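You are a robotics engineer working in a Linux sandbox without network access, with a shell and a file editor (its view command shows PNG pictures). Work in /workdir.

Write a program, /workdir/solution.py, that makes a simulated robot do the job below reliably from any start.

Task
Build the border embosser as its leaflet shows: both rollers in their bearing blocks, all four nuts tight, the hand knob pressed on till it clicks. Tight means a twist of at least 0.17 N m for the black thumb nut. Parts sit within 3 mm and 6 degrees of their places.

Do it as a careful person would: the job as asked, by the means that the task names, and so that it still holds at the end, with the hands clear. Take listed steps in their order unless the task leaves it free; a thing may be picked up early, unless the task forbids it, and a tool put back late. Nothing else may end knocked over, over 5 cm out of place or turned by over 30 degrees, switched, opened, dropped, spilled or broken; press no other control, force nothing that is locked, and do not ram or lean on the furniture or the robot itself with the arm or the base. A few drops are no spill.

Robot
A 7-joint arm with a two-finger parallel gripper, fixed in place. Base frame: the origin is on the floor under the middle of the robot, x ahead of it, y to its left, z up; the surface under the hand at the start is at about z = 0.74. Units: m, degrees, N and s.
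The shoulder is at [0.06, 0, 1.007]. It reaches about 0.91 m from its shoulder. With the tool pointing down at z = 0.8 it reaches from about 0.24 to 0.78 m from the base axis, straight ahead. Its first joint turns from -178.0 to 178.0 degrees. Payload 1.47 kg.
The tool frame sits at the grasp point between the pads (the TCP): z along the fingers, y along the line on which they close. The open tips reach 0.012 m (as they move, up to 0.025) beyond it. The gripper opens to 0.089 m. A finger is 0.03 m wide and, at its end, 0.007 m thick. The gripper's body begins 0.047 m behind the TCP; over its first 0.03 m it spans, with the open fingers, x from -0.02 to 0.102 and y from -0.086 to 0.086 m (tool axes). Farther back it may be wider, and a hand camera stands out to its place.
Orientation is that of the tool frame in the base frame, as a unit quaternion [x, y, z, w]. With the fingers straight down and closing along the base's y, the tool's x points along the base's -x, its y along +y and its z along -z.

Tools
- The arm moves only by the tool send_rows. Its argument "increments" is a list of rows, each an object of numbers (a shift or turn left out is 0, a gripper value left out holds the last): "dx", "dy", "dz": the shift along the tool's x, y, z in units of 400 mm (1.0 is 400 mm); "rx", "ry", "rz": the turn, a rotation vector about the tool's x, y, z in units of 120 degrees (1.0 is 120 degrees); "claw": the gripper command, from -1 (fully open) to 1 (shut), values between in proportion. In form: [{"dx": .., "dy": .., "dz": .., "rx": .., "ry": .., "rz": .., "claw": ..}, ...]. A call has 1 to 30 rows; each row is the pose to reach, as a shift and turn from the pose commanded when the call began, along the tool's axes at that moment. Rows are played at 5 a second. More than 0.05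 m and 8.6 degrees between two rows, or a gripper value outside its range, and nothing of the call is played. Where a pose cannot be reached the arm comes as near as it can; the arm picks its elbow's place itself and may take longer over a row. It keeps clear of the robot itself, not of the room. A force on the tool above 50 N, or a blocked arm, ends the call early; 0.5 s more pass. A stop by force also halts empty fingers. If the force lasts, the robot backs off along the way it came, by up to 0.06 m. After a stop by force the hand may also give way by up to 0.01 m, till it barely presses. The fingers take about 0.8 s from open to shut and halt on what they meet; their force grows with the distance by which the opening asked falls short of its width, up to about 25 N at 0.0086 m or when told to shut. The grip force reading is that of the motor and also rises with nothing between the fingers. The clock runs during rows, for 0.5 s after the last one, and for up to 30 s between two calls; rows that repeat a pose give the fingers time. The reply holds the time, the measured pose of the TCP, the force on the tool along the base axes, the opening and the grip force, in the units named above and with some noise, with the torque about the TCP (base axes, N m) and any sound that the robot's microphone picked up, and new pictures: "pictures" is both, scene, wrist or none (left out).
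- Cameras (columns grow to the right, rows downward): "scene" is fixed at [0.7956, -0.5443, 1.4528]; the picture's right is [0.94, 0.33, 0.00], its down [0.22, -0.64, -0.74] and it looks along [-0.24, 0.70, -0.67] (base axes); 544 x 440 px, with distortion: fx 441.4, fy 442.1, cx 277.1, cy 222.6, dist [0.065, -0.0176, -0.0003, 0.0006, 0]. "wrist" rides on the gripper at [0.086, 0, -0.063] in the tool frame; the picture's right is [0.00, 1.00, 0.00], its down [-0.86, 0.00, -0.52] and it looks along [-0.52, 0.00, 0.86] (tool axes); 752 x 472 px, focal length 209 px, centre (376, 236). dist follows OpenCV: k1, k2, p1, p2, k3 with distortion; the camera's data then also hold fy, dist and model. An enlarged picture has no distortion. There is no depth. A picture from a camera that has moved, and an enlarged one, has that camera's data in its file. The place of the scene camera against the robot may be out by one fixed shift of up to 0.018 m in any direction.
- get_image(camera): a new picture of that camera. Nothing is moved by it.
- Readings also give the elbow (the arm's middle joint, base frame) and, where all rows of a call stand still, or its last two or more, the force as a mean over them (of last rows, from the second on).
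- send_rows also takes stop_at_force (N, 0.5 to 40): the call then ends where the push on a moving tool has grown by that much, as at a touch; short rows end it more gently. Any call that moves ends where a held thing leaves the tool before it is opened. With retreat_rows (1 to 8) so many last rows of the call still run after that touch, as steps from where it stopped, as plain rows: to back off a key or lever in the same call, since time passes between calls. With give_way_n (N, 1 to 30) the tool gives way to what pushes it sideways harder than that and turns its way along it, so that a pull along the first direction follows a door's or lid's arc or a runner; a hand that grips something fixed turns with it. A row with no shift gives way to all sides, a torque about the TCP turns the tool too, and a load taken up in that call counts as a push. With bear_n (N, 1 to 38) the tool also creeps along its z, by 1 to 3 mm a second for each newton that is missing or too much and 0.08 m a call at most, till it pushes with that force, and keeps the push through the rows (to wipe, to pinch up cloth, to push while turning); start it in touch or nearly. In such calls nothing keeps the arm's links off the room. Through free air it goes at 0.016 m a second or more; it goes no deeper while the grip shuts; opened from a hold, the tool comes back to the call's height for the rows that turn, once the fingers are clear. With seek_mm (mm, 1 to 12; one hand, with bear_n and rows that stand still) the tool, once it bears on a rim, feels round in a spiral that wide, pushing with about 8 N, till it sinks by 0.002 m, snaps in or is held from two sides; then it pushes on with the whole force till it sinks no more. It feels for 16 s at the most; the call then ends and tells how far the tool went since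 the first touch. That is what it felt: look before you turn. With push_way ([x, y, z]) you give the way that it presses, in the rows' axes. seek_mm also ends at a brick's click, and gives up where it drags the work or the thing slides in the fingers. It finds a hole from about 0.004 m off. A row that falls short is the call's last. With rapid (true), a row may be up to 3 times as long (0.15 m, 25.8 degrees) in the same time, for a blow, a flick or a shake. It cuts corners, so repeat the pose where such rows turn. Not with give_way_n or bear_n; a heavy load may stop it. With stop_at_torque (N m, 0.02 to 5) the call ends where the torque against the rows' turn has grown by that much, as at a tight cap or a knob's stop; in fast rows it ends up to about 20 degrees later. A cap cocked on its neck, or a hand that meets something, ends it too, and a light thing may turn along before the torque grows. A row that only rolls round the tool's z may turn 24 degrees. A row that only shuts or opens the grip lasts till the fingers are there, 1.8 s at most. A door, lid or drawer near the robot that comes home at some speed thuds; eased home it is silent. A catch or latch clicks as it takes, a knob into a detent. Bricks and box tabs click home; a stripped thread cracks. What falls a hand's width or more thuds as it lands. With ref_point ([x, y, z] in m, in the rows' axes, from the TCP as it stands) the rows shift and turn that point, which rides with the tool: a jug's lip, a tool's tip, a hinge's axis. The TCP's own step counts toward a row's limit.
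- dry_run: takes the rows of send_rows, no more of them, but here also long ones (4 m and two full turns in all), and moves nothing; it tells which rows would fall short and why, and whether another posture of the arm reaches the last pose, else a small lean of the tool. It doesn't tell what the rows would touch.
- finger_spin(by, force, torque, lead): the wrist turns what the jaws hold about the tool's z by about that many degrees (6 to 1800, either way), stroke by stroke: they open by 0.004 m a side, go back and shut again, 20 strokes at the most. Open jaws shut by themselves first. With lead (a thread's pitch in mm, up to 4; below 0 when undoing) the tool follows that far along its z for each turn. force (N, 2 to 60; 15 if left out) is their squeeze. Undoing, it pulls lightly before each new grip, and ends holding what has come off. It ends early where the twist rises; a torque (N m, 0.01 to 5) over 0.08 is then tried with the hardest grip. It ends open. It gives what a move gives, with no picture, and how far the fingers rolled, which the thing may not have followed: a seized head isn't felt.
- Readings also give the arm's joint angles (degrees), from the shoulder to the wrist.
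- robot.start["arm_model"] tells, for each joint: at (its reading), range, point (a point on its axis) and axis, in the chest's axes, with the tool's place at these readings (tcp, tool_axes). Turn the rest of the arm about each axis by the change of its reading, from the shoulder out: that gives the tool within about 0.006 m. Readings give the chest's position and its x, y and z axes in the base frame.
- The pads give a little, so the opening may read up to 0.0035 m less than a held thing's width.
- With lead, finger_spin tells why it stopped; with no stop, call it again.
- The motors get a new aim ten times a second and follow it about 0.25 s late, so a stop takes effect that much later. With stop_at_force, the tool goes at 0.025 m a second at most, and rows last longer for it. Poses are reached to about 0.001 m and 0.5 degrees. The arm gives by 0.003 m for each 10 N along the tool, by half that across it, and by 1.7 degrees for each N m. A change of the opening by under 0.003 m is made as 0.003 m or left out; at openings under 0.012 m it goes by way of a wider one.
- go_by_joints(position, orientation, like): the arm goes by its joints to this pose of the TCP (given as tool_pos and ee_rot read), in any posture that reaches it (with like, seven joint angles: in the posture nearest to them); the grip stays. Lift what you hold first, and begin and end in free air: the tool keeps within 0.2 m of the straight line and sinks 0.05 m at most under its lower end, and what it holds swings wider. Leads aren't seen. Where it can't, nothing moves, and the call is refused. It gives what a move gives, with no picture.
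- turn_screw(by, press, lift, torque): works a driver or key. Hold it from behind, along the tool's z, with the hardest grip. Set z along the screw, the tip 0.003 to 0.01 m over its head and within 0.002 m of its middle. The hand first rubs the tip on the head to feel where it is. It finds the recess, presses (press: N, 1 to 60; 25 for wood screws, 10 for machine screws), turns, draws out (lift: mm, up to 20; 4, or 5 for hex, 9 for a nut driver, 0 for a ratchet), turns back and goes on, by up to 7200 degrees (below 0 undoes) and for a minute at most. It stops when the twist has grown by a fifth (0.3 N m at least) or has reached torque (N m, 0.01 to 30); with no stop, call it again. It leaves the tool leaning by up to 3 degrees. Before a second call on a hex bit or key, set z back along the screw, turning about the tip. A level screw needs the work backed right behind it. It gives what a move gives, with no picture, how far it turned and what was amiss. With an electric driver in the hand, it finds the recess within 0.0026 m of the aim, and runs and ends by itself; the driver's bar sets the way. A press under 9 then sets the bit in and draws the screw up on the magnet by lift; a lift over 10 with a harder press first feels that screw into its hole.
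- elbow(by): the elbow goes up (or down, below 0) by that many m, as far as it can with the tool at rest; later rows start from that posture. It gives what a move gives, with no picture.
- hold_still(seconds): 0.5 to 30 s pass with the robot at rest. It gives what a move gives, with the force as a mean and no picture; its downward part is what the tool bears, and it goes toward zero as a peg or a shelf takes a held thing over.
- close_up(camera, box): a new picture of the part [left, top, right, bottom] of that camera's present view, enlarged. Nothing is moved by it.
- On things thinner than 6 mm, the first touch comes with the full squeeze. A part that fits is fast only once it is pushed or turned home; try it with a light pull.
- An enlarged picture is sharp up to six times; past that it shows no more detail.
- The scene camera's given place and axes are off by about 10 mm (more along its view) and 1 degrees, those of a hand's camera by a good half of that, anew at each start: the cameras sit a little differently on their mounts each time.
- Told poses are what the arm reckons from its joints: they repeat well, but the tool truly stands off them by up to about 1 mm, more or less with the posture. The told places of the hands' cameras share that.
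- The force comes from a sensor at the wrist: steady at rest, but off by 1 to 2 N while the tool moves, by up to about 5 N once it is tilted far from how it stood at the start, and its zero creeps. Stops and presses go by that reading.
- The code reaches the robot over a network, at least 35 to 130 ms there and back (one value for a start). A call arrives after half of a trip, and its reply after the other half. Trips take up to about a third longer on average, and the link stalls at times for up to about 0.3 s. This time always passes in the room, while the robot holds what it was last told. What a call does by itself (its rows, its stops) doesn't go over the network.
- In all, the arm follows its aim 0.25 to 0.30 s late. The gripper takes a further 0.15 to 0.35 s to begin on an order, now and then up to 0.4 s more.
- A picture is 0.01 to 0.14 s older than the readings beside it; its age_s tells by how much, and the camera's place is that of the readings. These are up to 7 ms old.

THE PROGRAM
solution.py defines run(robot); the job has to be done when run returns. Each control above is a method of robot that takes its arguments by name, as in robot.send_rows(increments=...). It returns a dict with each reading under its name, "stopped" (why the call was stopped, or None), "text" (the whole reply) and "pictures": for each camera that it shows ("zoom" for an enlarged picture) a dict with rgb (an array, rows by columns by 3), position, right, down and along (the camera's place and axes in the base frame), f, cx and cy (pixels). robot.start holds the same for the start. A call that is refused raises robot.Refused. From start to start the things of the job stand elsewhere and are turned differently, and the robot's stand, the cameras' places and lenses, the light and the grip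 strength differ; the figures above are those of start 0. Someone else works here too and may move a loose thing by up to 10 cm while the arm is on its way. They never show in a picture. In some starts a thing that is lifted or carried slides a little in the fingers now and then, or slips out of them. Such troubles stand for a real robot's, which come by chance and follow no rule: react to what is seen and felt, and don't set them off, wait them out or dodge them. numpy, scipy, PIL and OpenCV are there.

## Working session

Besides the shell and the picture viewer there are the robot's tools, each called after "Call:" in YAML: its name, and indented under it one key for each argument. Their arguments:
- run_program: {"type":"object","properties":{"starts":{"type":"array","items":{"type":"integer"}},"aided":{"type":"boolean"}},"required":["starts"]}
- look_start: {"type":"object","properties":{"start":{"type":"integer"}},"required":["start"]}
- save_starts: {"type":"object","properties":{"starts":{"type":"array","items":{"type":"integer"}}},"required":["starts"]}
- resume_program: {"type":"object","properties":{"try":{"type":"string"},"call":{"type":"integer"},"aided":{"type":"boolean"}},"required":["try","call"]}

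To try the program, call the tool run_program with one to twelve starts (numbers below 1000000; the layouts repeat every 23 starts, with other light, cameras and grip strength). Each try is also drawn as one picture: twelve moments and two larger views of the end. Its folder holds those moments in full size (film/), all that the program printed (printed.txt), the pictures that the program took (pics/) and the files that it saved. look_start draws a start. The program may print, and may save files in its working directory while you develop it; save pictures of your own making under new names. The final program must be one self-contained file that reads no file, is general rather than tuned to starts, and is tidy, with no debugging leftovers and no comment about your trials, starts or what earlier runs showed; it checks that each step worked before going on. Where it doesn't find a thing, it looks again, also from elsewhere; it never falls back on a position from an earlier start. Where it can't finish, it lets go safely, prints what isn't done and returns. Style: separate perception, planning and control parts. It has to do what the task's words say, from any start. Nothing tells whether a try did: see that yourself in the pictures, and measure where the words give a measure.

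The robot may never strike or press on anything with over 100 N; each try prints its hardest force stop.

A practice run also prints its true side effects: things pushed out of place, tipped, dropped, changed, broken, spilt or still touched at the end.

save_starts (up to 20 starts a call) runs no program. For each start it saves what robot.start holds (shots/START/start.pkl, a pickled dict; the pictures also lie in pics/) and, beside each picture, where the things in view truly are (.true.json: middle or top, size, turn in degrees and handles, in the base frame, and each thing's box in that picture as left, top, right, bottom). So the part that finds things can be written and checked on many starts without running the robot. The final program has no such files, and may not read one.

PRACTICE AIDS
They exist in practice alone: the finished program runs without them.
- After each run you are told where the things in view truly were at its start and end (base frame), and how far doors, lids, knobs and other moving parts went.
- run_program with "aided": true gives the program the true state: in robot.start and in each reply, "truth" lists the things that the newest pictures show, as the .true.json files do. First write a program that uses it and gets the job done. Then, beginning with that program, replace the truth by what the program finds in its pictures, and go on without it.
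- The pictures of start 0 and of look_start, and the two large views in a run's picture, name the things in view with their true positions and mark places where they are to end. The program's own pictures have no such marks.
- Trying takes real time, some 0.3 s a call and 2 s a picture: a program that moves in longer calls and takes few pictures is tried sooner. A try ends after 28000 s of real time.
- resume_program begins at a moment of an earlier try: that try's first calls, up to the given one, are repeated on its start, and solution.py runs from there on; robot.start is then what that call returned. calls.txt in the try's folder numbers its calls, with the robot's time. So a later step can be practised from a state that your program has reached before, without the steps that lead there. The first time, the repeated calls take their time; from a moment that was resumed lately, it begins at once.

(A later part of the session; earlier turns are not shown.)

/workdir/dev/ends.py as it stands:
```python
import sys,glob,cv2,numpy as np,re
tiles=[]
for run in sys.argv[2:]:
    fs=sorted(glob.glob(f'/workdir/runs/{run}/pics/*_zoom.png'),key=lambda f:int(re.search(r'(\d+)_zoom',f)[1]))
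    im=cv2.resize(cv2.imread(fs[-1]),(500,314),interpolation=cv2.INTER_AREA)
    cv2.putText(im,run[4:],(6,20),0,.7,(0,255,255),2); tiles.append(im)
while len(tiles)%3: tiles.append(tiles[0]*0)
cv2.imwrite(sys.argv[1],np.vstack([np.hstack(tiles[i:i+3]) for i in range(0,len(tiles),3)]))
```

View /workdir/view/ends032.png

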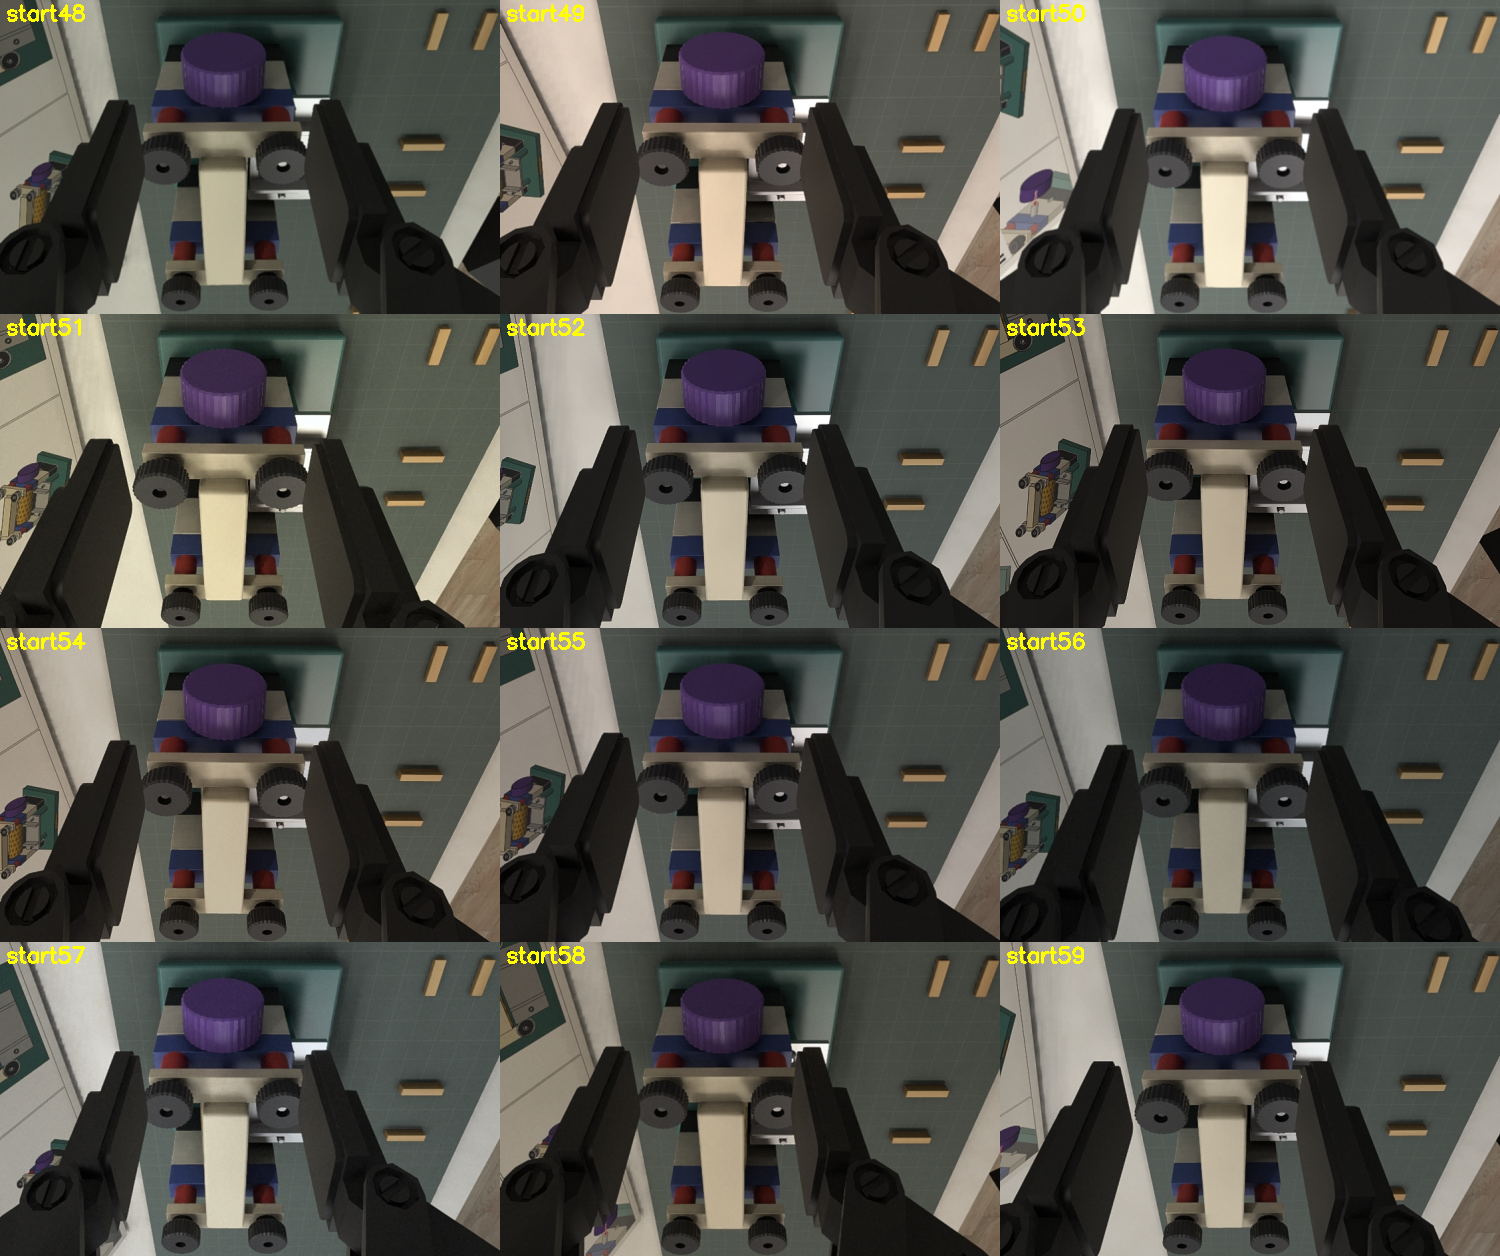

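Call:
run_program:
  starts: [60,61,62,63,64,65,66,67,68,69,70]

```text
start 60: the program ran to its end; ended at 1670 s after 599 calls; force stops 0; side effects: none; picture: runs/036_start60/film.png
truly, at the start (base frame, m): black bearing block middle [0.155, 0.539, 0.752], turned 129.0 degrees; black bearing block middle [0.353, 0.6, 0.758], turned -60.0 degrees; white bearing block middle [0.385, 0.527, 0.761], turned -45.0 degrees; white bearing block middle [0.303, 0.483, 0.761], turned -157.0 degrees; blue bearing block middle [0.431, 0.462, 0.754], turned 140.0 degrees; blue bearing block middle [0.361, 0.396, 0.754], turned -45.0 degrees; black rubber roller middle [0.767, 0.159, 0.761], turned -135.0 degrees; gold pattern roller middle [0.724, 0.104, 0.761], turned -135.0 degrees; silver feed plate middle [0.343, 0.252, 0.761], turned 38.0 degrees; cream bridge middle [0.233, 0.375, 0.762], turned -45.0 degrees; red spacer middle [0.622, 0.115, 0.753], turned 173.0 degrees; red spacer middle [0.578, -0.017, 0.753], turned -158.0 degrees; red spacer middle [0.656, 0.089, 0.753], turned 116.0 degrees; red spacer middle [0.7, -0.132, 0.747], turned -81.0 degrees; black thumb nut middle [0.723, -0.023, 0.753], turned 79.0 degrees; black thumb nut middle [0.589, 0.037, 0.753], turned 46.0 degrees
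truly, at the end (base frame, m): black bearing block middle [0.593, 0.266, 0.772], turned 134.0 degrees; black bearing block middle [0.507, 0.351, 0.772], turned -44.0 degrees; white bearing block middle [0.508, 0.351, 0.799], turned -45.0 degrees; white bearing block middle [0.593, 0.267, 0.799], turned 135.0 degrees; blue bearing block middle [0.508, 0.351, 0.823], turned 135.0 degrees; blue bearing block middle [0.592, 0.266, 0.823], turned -45.0 degrees; black rubber roller middle [0.55, 0.309, 0.783], turned -135.0 degrees; gold pattern roller middle [0.556, 0.303, 0.814], turned 45.0 degrees; silver feed plate middle [0.52, 0.279, 0.801], turned -45.0 degrees; cream bridge middle [0.55, 0.309, 0.853], turned 135.0 degrees; red spacer middle [0.527, 0.371, 0.838], turned -152.0 degrees; red spacer middle [0.573, 0.246, 0.838], turned -122.0 degrees; red spacer middle [0.487, 0.331, 0.838], turned 156.0 degrees; red spacer middle [0.612, 0.286, 0.838], turned -39.0 degrees; black thumb nut middle [0.612, 0.286, 0.859], turned 73.0 degrees; black thumb nut middle [0.527, 0.371, 0.859], turned 71.0 degrees
Setback: the white bearing block is not where it was.
Setback: the thumb nut slipped out of the fingers.
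The embosser is built: four nuts are tight and the knob has clicked.

start 61: the program ran to its end; ended at 1557 s after 587 calls; force stops 0; side effects: none; picture: runs/036_start61/film.png
truly, at the start (base frame, m): black bearing block middle [0.289, 0.566, 0.758], turned 153.0 degrees; black bearing block middle [0.131, 0.544, 0.756], turned 18.0 degrees; white bearing block middle [0.315, 0.527, 0.761], turned -45.0 degrees; white bearing block middle [0.237, 0.449, 0.761], turned -45.0 degrees; blue bearing block middle [0.346, 0.491, 0.754], turned 140.0 degrees; blue bearing block middle [0.394, 0.214, 0.754], turned -152.0 degrees; black rubber roller middle [0.697, 0.159, 0.761], turned -135.0 degrees; gold pattern roller middle [0.653, 0.104, 0.761], turned -135.0 degrees; silver feed plate middle [0.265, 0.262, 0.758], turned -123.0 degrees; cream bridge middle [0.163, 0.375, 0.762], turned -45.0 degrees; red spacer middle [0.457, 0.03, 0.753], turned -161.0 degrees; red spacer middle [0.648, 0.054, 0.753], turned 166.0 degrees; red spacer middle [0.561, 0.069, 0.753], turned -69.0 degrees; red spacer middle [0.692, -0.103, 0.747], turned 174.0 degrees; black thumb nut middle [0.655, -0.066, 0.753], turned 96.0 degrees; black thumb nut middle [0.55, -0.003, 0.753], turned -14.0 degrees
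truly, at the end (base frame, m): black bearing block middle [0.437, 0.352, 0.772], turned 135.0 degrees; black bearing block middle [0.522, 0.267, 0.772], turned -45.0 degrees; white bearing block middle [0.437, 0.352, 0.799], turned -45.0 degrees; white bearing block middle [0.522, 0.267, 0.799], turned -45.0 degrees; blue bearing block middle [0.437, 0.353, 0.823], turned 135.0 degrees; blue bearing block middle [0.522, 0.267, 0.823], turned 135.0 degrees; black rubber roller middle [0.479, 0.309, 0.783], turned 45.0 degrees; gold pattern roller middle [0.486, 0.303, 0.814], turned 45.0 degrees; silver feed plate middle [0.449, 0.279, 0.801], turned -45.0 degrees; cream bridge middle [0.48, 0.309, 0.853], turned 135.0 degrees; red spacer middle [0.541, 0.286, 0.838], turned -139.0 degrees; red spacer middle [0.457, 0.372, 0.838], turned -169.0 degrees; red spacer middle [0.417, 0.333, 0.838], turned -33.0 degrees; red spacer middle [0.502, 0.247, 0.838], turned -150.0 degrees; black thumb nut middle [0.502, 0.247, 0.859], turned 135.0 degrees; black thumb nut middle [0.542, 0.287, 0.859], turned -14.0 degrees
The embosser is built: four nuts are tight and the knob has clicked.

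start 62: the program ran to its end; ended at 1621 s after 603 calls; force stops 0; side effects: none; picture: runs/036_start62/film.png
truly, at the start (base frame, m): black bearing block middle [0.262, 0.52, 0.758], turned -150.0 degrees; black bearing block middle [0.149, 0.511, 0.755], turned 46.0 degrees; white bearing block middle [0.35, 0.491, 0.761], turned -45.0 degrees; white bearing block middle [0.272, 0.414, 0.761], turned -45.0 degrees; blue bearing block middle [0.535, 0.37, 0.754], turned -140.0 degrees; blue bearing block middle [0.416, 0.182, 0.754], turned 154.0 degrees; black rubber roller middle [0.732, 0.124, 0.761], turned -135.0 degrees; gold pattern roller middle [0.688, 0.068, 0.761], turned -136.0 degrees; silver feed plate middle [0.3, 0.231, 0.758], turned -120.0 degrees; cream bridge middle [0.168, 0.305, 0.757], turned -36.0 degrees; red spacer middle [0.599, 0.088, 0.753], turned -111.0 degrees; red spacer middle [0.6, -0.017, 0.753], turned 151.0 degrees; red spacer middle [0.622, 0.016, 0.753], turned 67.0 degrees; red spacer middle [0.54, 0.028, 0.753], turned 56.0 degrees; black thumb nut middle [0.72, -0.156, 0.747], turned -169.0 degrees; black thumb nut middle [0.701, -0.014, 0.753], turned 29.0 degrees
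truly, at the end (base frame, m): black bearing block middle [0.473, 0.316, 0.772], turned 135.0 degrees; black bearing block middle [0.558, 0.232, 0.772], turned -45.0 degrees; white bearing block middle [0.472, 0.316, 0.799], turned 135.0 degrees; white bearing block middle [0.558, 0.231, 0.799], turned -45.0 degrees; blue bearing block middle [0.557, 0.231, 0.823], turned 135.0 degrees; blue bearing block middle [0.472, 0.317, 0.823], turned 135.0 degrees; black rubber roller middle [0.515, 0.274, 0.783], turned 45.0 degrees; gold pattern roller middle [0.521, 0.268, 0.814], turned 45.0 degrees; silver feed plate middle [0.484, 0.244, 0.801], turned -45.0 degrees; cream bridge middle [0.515, 0.274, 0.853], turned 135.0 degrees; red spacer middle [0.452, 0.297, 0.838], turned -87.0 degrees; red spacer middle [0.577, 0.251, 0.838], turned -173.0 degrees; red spacer middle [0.537, 0.211, 0.838], turned 90.0 degrees; red spacer middle [0.492, 0.336, 0.838], turned 91.0 degrees; black thumb nut middle [0.537, 0.212, 0.859], turned -139.0 degrees; black thumb nut middle [0.492, 0.336, 0.859], turned 54.0 degrees
Setback: the white bearing block slipped out of the fingers.
The embosser is built: four nuts are tight and the knob has clicked.

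start 63: the program ran to its end; ended at 1593 s after 581 calls; force stops 0; side effects: none; picture: runs/036_start63/film.png
truly, at the start (base frame, m): black bearing block middle [0.187, 0.526, 0.756], turned 2.0 degrees; black bearing block middle [0.365, 0.58, 0.758], turned 98.0 degrees; white bearing block middle [0.385, 0.527, 0.761], turned -45.0 degrees; white bearing block middle [0.328, 0.461, 0.761], turned -114.0 degrees; blue bearing block middle [0.452, 0.482, 0.754], turned -122.0 degrees; blue bearing block middle [0.392, 0.354, 0.754], turned -124.0 degrees; black rubber roller middle [0.767, 0.159, 0.761], turned -135.0 degrees; gold pattern roller middle [0.724, 0.104, 0.761], turned -135.0 degrees; silver feed plate middle [0.349, 0.267, 0.76], turned -47.0 degrees; cream bridge middle [0.233, 0.375, 0.762], turned -45.0 degrees; red spacer middle [0.585, 0.089, 0.753], turned 80.0 degrees; red spacer middle [0.722, 0.039, 0.753], turned -172.0 degrees; red spacer middle [0.627, -0.064, 0.753], turned 12.0 degrees; red spacer middle [0.75, -0.1, 0.747], turned -144.0 degrees; black thumb nut middle [0.544, 0.057, 0.753], turned -45.0 degrees; black thumb nut middle [0.571, -0.054, 0.75], turned 74.0 degrees
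truly, at the end (base frame, m): black bearing block middle [0.593, 0.267, 0.772], turned -46.0 degrees; black bearing block middle [0.508, 0.352, 0.772], turned 135.0 degrees; white bearing block middle [0.508, 0.353, 0.799], turned -45.0 degrees; white bearing block middle [0.592, 0.267, 0.799], turned -45.0 degrees; blue bearing block middle [0.592, 0.267, 0.823], turned -45.0 degrees; blue bearing block middle [0.508, 0.353, 0.823], turned -45.0 degrees; black rubber roller middle [0.55, 0.31, 0.783], turned -135.0 degrees; gold pattern roller middle [0.556, 0.305, 0.814], turned 45.0 degrees; silver feed plate middle [0.519, 0.28, 0.801], turned -45.0 degrees; cream bridge middle [0.551, 0.309, 0.853], turned 135.0 degrees; red spacer middle [0.488, 0.332, 0.838], turned 114.0 degrees; red spacer middle [0.528, 0.372, 0.838], turned -161.0 degrees; red spacer middle [0.612, 0.286, 0.838], turned 49.0 degrees; red spacer middle [0.572, 0.247, 0.838], turned -133.0 degrees; black thumb nut middle [0.612, 0.287, 0.859], turned -44.0 degrees; black thumb nut middle [0.573, 0.247, 0.859], turned -86.0 degrees
Setback: no good hold on the thumb nut.
Setback: the thumb nut could not be taken as it lay.
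The embosser is built: four nuts are tight and the knob has clicked.

start 64: the program ran to its end; ended at 1613 s after 581 calls; force stops 0; side effects: none; picture: runs/036_start64/film.png
truly, at the start (base frame, m): black bearing block middle [0.241, 0.655, 0.758], turned -70.0 degrees; black bearing block middle [0.173, 0.705, 0.752], turned 67.0 degrees; white bearing block middle [0.35, 0.633, 0.761], turned -45.0 degrees; white bearing block middle [0.272, 0.555, 0.761], turned -45.0 degrees; blue bearing block middle [0.635, 0.441, 0.748], turned 47.0 degrees; blue bearing block middle [0.363, 0.408, 0.754], turned 48.0 degrees; black rubber roller middle [0.732, 0.265, 0.761], turned -135.0 degrees; gold pattern roller middle [0.688, 0.21, 0.761], turned -136.0 degrees; silver feed plate middle [0.307, 0.363, 0.76], turned 105.0 degrees; cream bridge middle [0.198, 0.481, 0.762], turned -45.0 degrees; red spacer middle [0.602, 0.269, 0.753], turned 100.0 degrees; red spacer middle [0.646, 0.176, 0.753], turned 87.0 degrees; red spacer middle [0.619, 0.151, 0.753], turned 100.0 degrees; red spacer middle [0.689, 0.059, 0.753], turned 130.0 degrees; black thumb nut middle [0.509, 0.163, 0.753], turned -45.0 degrees; black thumb nut middle [0.656, 0.126, 0.753], turned 21.0 degrees
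truly, at the end (base frame, m): black bearing block middle [0.473, 0.458, 0.772], turned -46.0 degrees; black bearing block middle [0.557, 0.373, 0.772], turned -45.0 degrees; white bearing block middle [0.558, 0.373, 0.799], turned -45.0 degrees; white bearing block middle [0.473, 0.458, 0.799], turned -46.0 degrees; blue bearing block middle [0.558, 0.373, 0.823], turned -45.0 degrees; blue bearing block middle [0.473, 0.458, 0.823], turned -46.0 degrees; black rubber roller middle [0.515, 0.416, 0.783], turned -135.0 degrees; gold pattern roller middle [0.522, 0.409, 0.814], turned 45.0 degrees; silver feed plate middle [0.484, 0.386, 0.801], turned 135.0 degrees; cream bridge middle [0.516, 0.415, 0.853], turned 135.0 degrees; red spacer middle [0.493, 0.478, 0.838], turned 121.0 degrees; red spacer middle [0.538, 0.353, 0.838], turned 95.0 degrees; red spacer middle [0.578, 0.393, 0.838], turned 110.0 degrees; red spacer middle [0.452, 0.439, 0.838], turned 169.0 degrees; black thumb nut middle [0.493, 0.478, 0.859], turned -41.0 degrees; black thumb nut middle [0.577, 0.393, 0.859], turned 7.0 degrees
The embosser is built: four nuts are tight and the knob has clicked.

start 65: the program ran to its end; ended at 1602 s after 584 calls; force stops 0; side effects: none; picture: runs/036_start65/film.png
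truly, at the start (base frame, m): black bearing block middle [0.171, 0.634, 0.757], turned -18.0 degrees; black bearing block middle [0.003, 0.541, 0.752], turned 44.0 degrees; white bearing block middle [0.279, 0.562, 0.761], turned -45.0 degrees; white bearing block middle [0.141, 0.452, 0.761], turned -160.0 degrees; blue bearing block middle [0.333, 0.525, 0.754], turned 61.0 degrees; blue bearing block middle [0.31, 0.385, 0.754], turned 164.0 degrees; black rubber roller middle [0.661, 0.194, 0.761], turned -135.0 degrees; gold pattern roller middle [0.618, 0.139, 0.761], turned -136.0 degrees; silver feed plate middle [0.283, 0.293, 0.76], turned -45.0 degrees; cream bridge middle [0.099, 0.389, 0.759], turned -40.0 degrees; red spacer middle [0.465, 0.099, 0.753], turned 4.0 degrees; red spacer middle [0.537, 0.078, 0.753], turned 142.0 degrees; red spacer middle [0.561, 0.138, 0.753], turned 22.0 degrees; red spacer middle [0.64, -0.101, 0.747], turned -91.0 degrees; black thumb nut middle [0.725, 0.113, 0.753], turned -45.0 degrees; black thumb nut middle [0.497, -0.036, 0.753], turned 16.0 degrees
truly, at the end (base frame, m): black bearing block middle [0.487, 0.303, 0.772], turned -45.0 degrees; black bearing block middle [0.401, 0.388, 0.772], turned -45.0 degrees; white bearing block middle [0.402, 0.388, 0.799], turned -44.0 degrees; white bearing block middle [0.487, 0.303, 0.799], turned 135.0 degrees; blue bearing block middle [0.401, 0.387, 0.823], turned -45.0 degrees; blue bearing block middle [0.487, 0.303, 0.823], turned 135.0 degrees; black rubber roller middle [0.444, 0.346, 0.783], turned 45.0 degrees; gold pattern roller middle [0.451, 0.339, 0.814], turned -135.0 degrees; silver feed plate middle [0.414, 0.315, 0.801], turned -45.0 degrees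; cream bridge middle [0.444, 0.345, 0.853], turned 134.0 degrees; red spacer middle [0.507, 0.322, 0.838], turned 24.0 degrees; red spacer middle [0.382, 0.367, 0.838], turned 178.0 degrees; red spacer middle [0.467, 0.283, 0.838], turned 25.0 degrees; red spacer middle [0.421, 0.407, 0.838], turned -40.0 degrees; black thumb nut middle [0.506, 0.323, 0.859], turned -71.0 degrees; black thumb nut middle [0.382, 0.368, 0.859], turned 14.0 degrees
The embosser is built: four nuts are tight and the knob has clicked.

start 66: the program ran to its end; ended at 1614 s after 585 calls; force stops 0; side effects: none; picture: runs/036_start66/film.png
truly, at the start (base frame, m): black bearing block middle [0.368, 0.588, 0.758], turned -5.0 degrees; black bearing block middle [0.229, 0.554, 0.752], turned -162.0 degrees; white bearing block middle [0.429, 0.532, 0.761], turned -90.0 degrees; white bearing block middle [0.378, 0.449, 0.761], turned -45.0 degrees; blue bearing block middle [0.491, 0.465, 0.754], turned -176.0 degrees; blue bearing block middle [0.458, 0.304, 0.754], turned -147.0 degrees; black rubber roller middle [0.838, 0.159, 0.761], turned -135.0 degrees; gold pattern roller middle [0.794, 0.104, 0.761], turned -136.0 degrees; silver feed plate middle [0.449, 0.237, 0.761], turned -45.0 degrees; cream bridge middle [0.299, 0.34, 0.76], turned 158.0 degrees; red spacer middle [0.817, 0.021, 0.753], turned -82.0 degrees; red spacer middle [0.684, -0.036, 0.753], turned -78.0 degrees; red spacer middle [0.691, 0.073, 0.753], turned 46.0 degrees; red spacer middle [0.857, -0.087, 0.747], turned 1.0 degrees; black thumb nut middle [0.595, 0.031, 0.753], turned -30.0 degrees; black thumb nut middle [0.751, 0.071, 0.753], turned -57.0 degrees
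truly, at the end (base frame, m): black bearing block middle [0.579, 0.352, 0.772], turned -45.0 degrees; black bearing block middle [0.663, 0.267, 0.772], turned 136.0 degrees; white bearing block middle [0.664, 0.267, 0.799], turned -45.0 degrees; white bearing block middle [0.579, 0.352, 0.799], turned -45.0 degrees; blue bearing block middle [0.579, 0.352, 0.823], turned 135.0 degrees; blue bearing block middle [0.664, 0.267, 0.823], turned 135.0 degrees; black rubber roller middle [0.621, 0.31, 0.783], turned -135.0 degrees; gold pattern roller middle [0.628, 0.303, 0.814], turned -135.0 degrees; silver feed plate middle [0.59, 0.279, 0.801], turned -45.0 degrees; cream bridge middle [0.621, 0.308, 0.853], turned 135.0 degrees; red spacer middle [0.599, 0.371, 0.838], turned -41.0 degrees; red spacer middle [0.684, 0.287, 0.838], turned -38.0 degrees; red spacer middle [0.559, 0.332, 0.838], turned 65.0 degrees; red spacer middle [0.644, 0.247, 0.838], turned 44.0 degrees; black thumb nut middle [0.683, 0.287, 0.859], turned -26.0 degrees; black thumb nut middle [0.599, 0.372, 0.859], turned -42.0 degrees
Setback: the thumb nut is not where it was.
The embosser is built: four nuts are tight and the knob has clicked.

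start 67: the program ran to its end; ended at 1572 s after 583 calls; force stops 0; side effects: none; picture: runs/036_start67/film.png
truly, at the start (base frame, m): black bearing block middle [0.243, 0.54, 0.758], turned 9.0 degrees; black bearing block middle [0.174, 0.626, 0.752], turned -160.0 degrees; white bearing block middle [0.35, 0.562, 0.761], turned -45.0 degrees; white bearing block middle [0.272, 0.484, 0.761], turned -45.0 degrees; blue bearing block middle [0.494, 0.654, 0.748], turned -162.0 degrees; blue bearing block middle [0.337, 0.403, 0.754], turned -171.0 degrees; black rubber roller middle [0.732, 0.194, 0.761], turned -135.0 degrees; gold pattern roller middle [0.688, 0.139, 0.761], turned -136.0 degrees; silver feed plate middle [0.362, 0.276, 0.761], turned -50.0 degrees; cream bridge middle [0.198, 0.41, 0.762], turned -45.0 degrees; red spacer middle [0.541, 0.122, 0.753], turned 126.0 degrees; red spacer middle [0.635, 0.059, 0.753], turned 28.0 degrees; red spacer middle [0.607, 0.151, 0.753], turned -141.0 degrees; red spacer middle [0.666, -0.052, 0.753], turned 95.0 degrees; black thumb nut middle [0.509, 0.092, 0.753], turned -45.0 degrees; black thumb nut middle [0.564, -0.033, 0.753], turned -113.0 degrees
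truly, at the end (base frame, m): black bearing block middle [0.472, 0.387, 0.772], turned -44.0 degrees; black bearing block middle [0.557, 0.302, 0.772], turned 135.0 degrees; white bearing block middle [0.472, 0.386, 0.799], turned -45.0 degrees; white bearing block middle [0.557, 0.302, 0.799], turned -45.0 degrees; blue bearing block middle [0.557, 0.302, 0.823], turned 135.0 degrees; blue bearing block middle [0.472, 0.387, 0.823], turned 135.0 degrees; black rubber roller middle [0.515, 0.344, 0.783], turned 45.0 degrees; gold pattern roller middle [0.52, 0.338, 0.814], turned 45.0 degrees; silver feed plate middle [0.483, 0.314, 0.801], turned -45.0 degrees; cream bridge middle [0.514, 0.345, 0.853], turned 135.0 degrees; red spacer middle [0.491, 0.407, 0.838], turned 151.0 degrees; red spacer middle [0.452, 0.367, 0.838], turned 65.0 degrees; red spacer middle [0.537, 0.282, 0.838], turned -86.0 degrees; red spacer middle [0.577, 0.322, 0.838], turned 138.0 degrees; black thumb nut middle [0.452, 0.367, 0.859], turned -54.0 degrees; black thumb nut middle [0.577, 0.322, 0.859], turned -119.0 degrees
The embosser is built: four nuts are tight and the knob has clicked.

start 68: the program ran to its end; ended at 1612 s after 604 calls; force stops 0; side effects: none; picture: runs/036_start68/film.png
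truly, at the start (base frame, m): black bearing block middle [0.317, 0.499, 0.757], turned -97.0 degrees; black bearing block middle [0.158, 0.416, 0.752], turned 116.0 degrees; white bearing block middle [0.436, 0.408, 0.761], turned 54.0 degrees; white bearing block middle [0.343, 0.343, 0.761], turned -45.0 degrees; blue bearing block middle [0.486, 0.488, 0.748], turned -160.0 degrees; blue bearing block middle [0.4, 0.195, 0.754], turned 117.0 degrees; black rubber roller middle [0.803, 0.053, 0.761], turned -135.0 degrees; gold pattern roller middle [0.759, -0.002, 0.761], turned -136.0 degrees; silver feed plate middle [0.439, 0.106, 0.761], turned 24.0 degrees; cream bridge middle [0.269, 0.269, 0.762], turned -45.0 degrees; red spacer middle [0.883, -0.049, 0.753], turned -121.0 degrees; red spacer middle [0.614, -0.074, 0.753], turned 24.0 degrees; red spacer middle [0.598, -0.118, 0.753], turned 86.0 degrees; red spacer middle [0.799, -0.201, 0.747], turned 153.0 degrees; black thumb nut middle [0.562, -0.077, 0.753], turned 127.0 degrees; black thumb nut middle [0.726, -0.107, 0.753], turned 154.0 degrees
truly, at the end (base frame, m): black bearing block middle [0.628, 0.161, 0.772], turned -45.0 degrees; black bearing block middle [0.543, 0.246, 0.772], turned 135.0 degrees; white bearing block middle [0.628, 0.161, 0.799], turned 135.0 degrees; white bearing block middle [0.542, 0.246, 0.799], turned -45.0 degrees; blue bearing block middle [0.627, 0.161, 0.823], turned 135.0 degrees; blue bearing block middle [0.542, 0.246, 0.823], turned 135.0 degrees; black rubber roller middle [0.584, 0.204, 0.783], turned 45.0 degrees; gold pattern roller middle [0.591, 0.197, 0.814], turned 45.0 degrees; silver feed plate middle [0.554, 0.173, 0.801], turned 135.0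 degrees; cream bridge middle [0.584, 0.204, 0.853], turned 135.0 degrees; red spacer middle [0.607, 0.141, 0.838], turned -69.0 degrees; red spacer middle [0.522, 0.226, 0.838], turned 65.0 degrees; red spacer middle [0.647, 0.181, 0.838], turned 108.0 degrees; red spacer middle [0.562, 0.265, 0.838], turned -173.0 degrees; black thumb nut middle [0.523, 0.226, 0.859], turned 130.0 degrees; black thumb nut middle [0.562, 0.266, 0.859], turned -167.0 degrees
Setback: the feed plate is not where it was.
Setback: the spacer is not on its seat.
The embosser is built: four nuts are tight and the knob has clicked.

start 69: the program ran to its end; ended at 1603 s after 591 calls; force stops 0; side effects: none; picture: runs/036_start69/film.png
truly, at the start (base frame, m): black bearing block middle [0.287, 0.517, 0.752], turned -88.0 degrees; black bearing block middle [0.396, 0.502, 0.758], turned -65.0 degrees; white bearing block middle [0.456, 0.456, 0.761], turned -45.0 degrees; white bearing block middle [0.363, 0.397, 0.761], turned 92.0 degrees; blue bearing block middle [0.59, 0.547, 0.748], turned 41.0 degrees; blue bearing block middle [0.468, 0.255, 0.754], turned 149.0 degrees; black rubber roller middle [0.838, 0.088, 0.761], turned -135.0 degrees; gold pattern roller middle [0.794, 0.033, 0.761], turned -136.0 degrees; silver feed plate middle [0.466, 0.133, 0.761], turned 33.0 degrees; cream bridge middle [0.304, 0.304, 0.762], turned -45.0 degrees; red spacer middle [0.665, 0.035, 0.753], turned -45.0 degrees; red spacer middle [0.725, 0.03, 0.753], turned -160.0 degrees; red spacer middle [0.685, -0.129, 0.753], turned -168.0 degrees; red spacer middle [0.772, -0.119, 0.753], turned 102.0 degrees; black thumb nut middle [0.615, -0.014, 0.753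], turned -45.0 degrees; black thumb nut middle [0.73, -0.05, 0.753], turned -16.0 degrees
truly, at the end (base frame, m): black bearing block middle [0.664, 0.197, 0.772], turned -45.0 degrees; black bearing block middle [0.579, 0.282, 0.772], turned -45.0 degrees; white bearing block middle [0.579, 0.282, 0.799], turned -45.0 degrees; white bearing block middle [0.664, 0.197, 0.799], turned 135.0 degrees; blue bearing block middle [0.664, 0.197, 0.823], turned -45.0 degrees; blue bearing block middle [0.579, 0.281, 0.823], turned 135.0 degrees; black rubber roller middle [0.622, 0.24, 0.783], turned -135.0 degrees; gold pattern roller middle [0.628, 0.233, 0.814], turned -135.0 degrees; silver feed plate middle [0.591, 0.209, 0.801], turned 135.0 degrees; cream bridge middle [0.621, 0.239, 0.853], turned 135.0 degrees; red spacer middle [0.598, 0.301, 0.838], turned -25.0 degrees; red spacer middle [0.684, 0.217, 0.838], turned -152.0 degrees; red spacer middle [0.558, 0.262, 0.838], turned -127.0 degrees; red spacer middle [0.644, 0.177, 0.838], turned 128.0 degrees; black thumb nut middle [0.559, 0.262, 0.859], turned -48.0 degrees; black thumb nut middle [0.683, 0.217, 0.859], turned -29.0 degrees
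The embosser is built: four nuts are tight and the knob has clicked.

start 70: the program ran to its end; ended at 1593 s after 582 calls; force stops 0; side effects: none; picture: runs/036_start70/film.png
truly, at the start (base frame, m): black bearing block middle [0.29, 0.448, 0.758], turned 9.0 degrees; black bearing block middle [0.122, 0.417, 0.752], turned 115.0 degrees; white bearing block middle [0.385, 0.456, 0.761], turned -45.0 degrees; white bearing block middle [0.308, 0.378, 0.761], turned -45.0 degrees; blue bearing block middle [0.504, 0.589, 0.748], turned 143.0 degrees; blue bearing block middle [0.361, 0.325, 0.754], turned -45.0 degrees; black rubber roller middle [0.767, 0.088, 0.761], turned -135.0 degrees; gold pattern roller middle [0.724, 0.033, 0.761], turned -136.0 degrees; silver feed plate middle [0.409, 0.129, 0.759], turned 124.0 degrees; cream bridge middle [0.233, 0.304, 0.762], turned -45.0 degrees; red spacer middle [0.664, 0.117, 0.753], turned -116.0 degrees; red spacer middle [0.704, -0.02, 0.753], turned 78.0 degrees; red spacer middle [0.546, -0.076, 0.753], turned 65.0 degrees; red spacer middle [0.72, -0.231, 0.747], turned 132.0 degrees; black thumb nut middle [0.519, -0.028, 0.753], turned 80.0 degrees; black thumb nut middle [0.619, -0.05, 0.753], turned -167.0 degrees
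truly, at the end (base frame, m): black bearing block middle [0.508, 0.282, 0.772], turned -45.0 degrees; black bearing block middle [0.592, 0.197, 0.772], turned 135.0 degrees; white bearing block middle [0.508, 0.282, 0.799], turned -45.0 degrees; white bearing block middle [0.592, 0.196, 0.799], turned -45.0 degrees; blue bearing block middle [0.592, 0.196, 0.823], turned 135.0 degrees; blue bearing block middle [0.508, 0.281, 0.823], turned -44.0 degrees; black rubber roller middle [0.55, 0.24, 0.783], turned -135.0 degrees; gold pattern roller middle [0.557, 0.232, 0.814], turned 45.0 degrees; silver feed plate middle [0.519, 0.209, 0.801], turned 135.0 degrees; cream bridge middle [0.55, 0.239, 0.853], turned 135.0 degrees; red spacer middle [0.612, 0.216, 0.838], turned -118.0 degrees; red spacer middle [0.527, 0.301, 0.838], turned 98.0 degrees; red spacer middle [0.487, 0.261, 0.838], turned 100.0 degrees; red spacer middle [0.572, 0.176, 0.838], turned 173.0 degrees; black thumb nut middle [0.612, 0.216, 0.859], turned 60.0 degrees; black thumb nut middle [0.572, 0.177, 0.859], turned -143.0 degrees
The embosser is built: four nuts are tight and the knob has clicked.
```

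```bash
cd /workdir; python3 dev/ends.py view/ends036.png $(ls runs | grep ^036_); md5sum solution.py runs/036_start70/solution.py runs/032_start48/solution.py; cat runs/032_*/printed.txt runs/036_*/printed.txt | sed -E 's/the (black|white|blue) bearing block|the (thumb nut|spacer|bridge|feed plate)/X/' | sort | uniq -c; echo; grep -l slipped runs/032_*/printed.txt runs/036_*/printed.txt
```

```text
16b0fdeef8093c59d58f17f2a798e545  solution.py
16b0fdeef8093c59d58f17f2a798e545  runs/036_start70/solution.py
16b0fdeef8093c59d58f17f2a798e545  runs/032_start48/solution.py
      1 Setback: X could not be taken as it lay.
      4 Setback: X did not get tight.
      1 Setback: X is not on its seat.
     11 Setback: X is not where it was.
      1 Setback: X sits badly in the fingers.
      7 Setback: X slipped out of the fingers.
      1 Setback: no good hold on X.
     23 The embosser is built: four nuts are tight and the knob has clicked.

runs/032_start48/printed.txt
runs/032_start51/printed.txt
runs/032_start58/printed.txt
runs/036_start60/printed.txt
runs/036_start62/printed.txt
```

View /workdir/view/ends036.png

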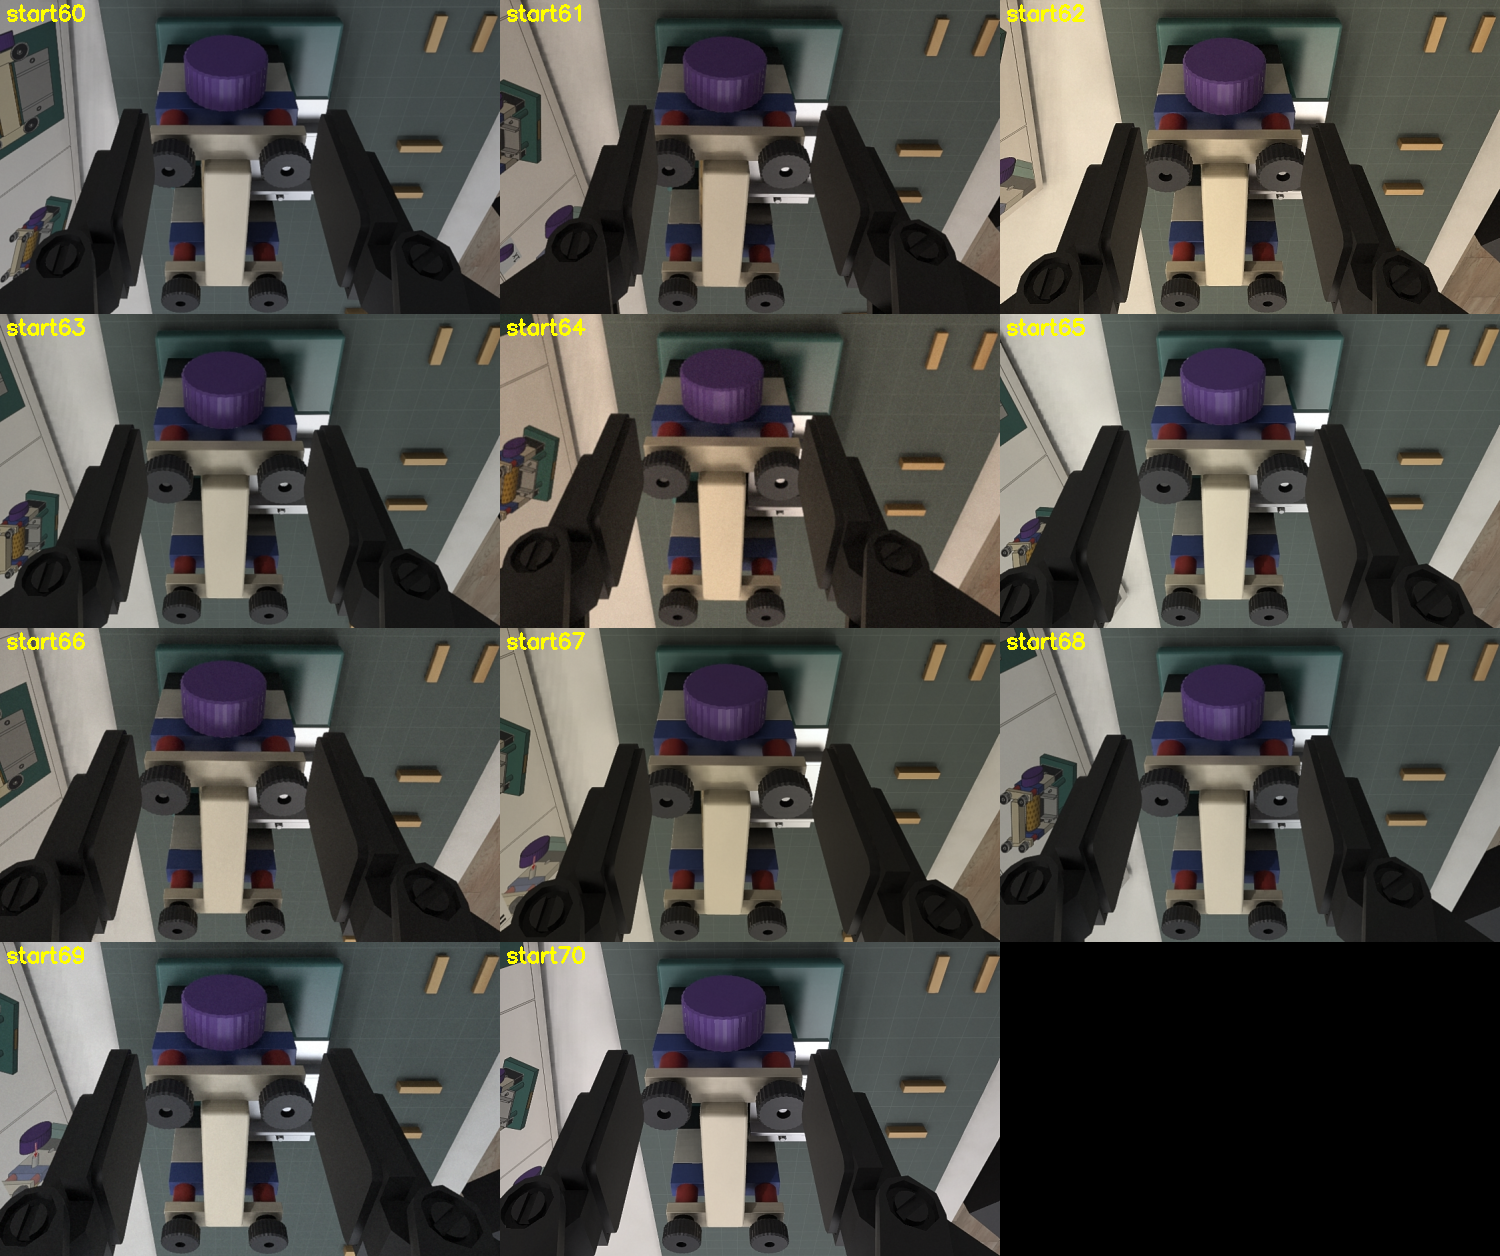

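```bash
cd /workdir && md5sum solution.py dev/solution_clean_v1.py && python -m py_compile solution.py && echo compiles && wc -l solution.py && grep -nE "open\(|truth|imwrite|pickle|\.save\(" solution.py || echo "no file access / truth use"
```

```text
16b0fdeef8093c59d58f17f2a798e545  solution.py
16b0fdeef8093c59d58f17f2a798e545  dev/solution_clean_v1.py
compiles
2436 solution.py
no file access / truth use
```

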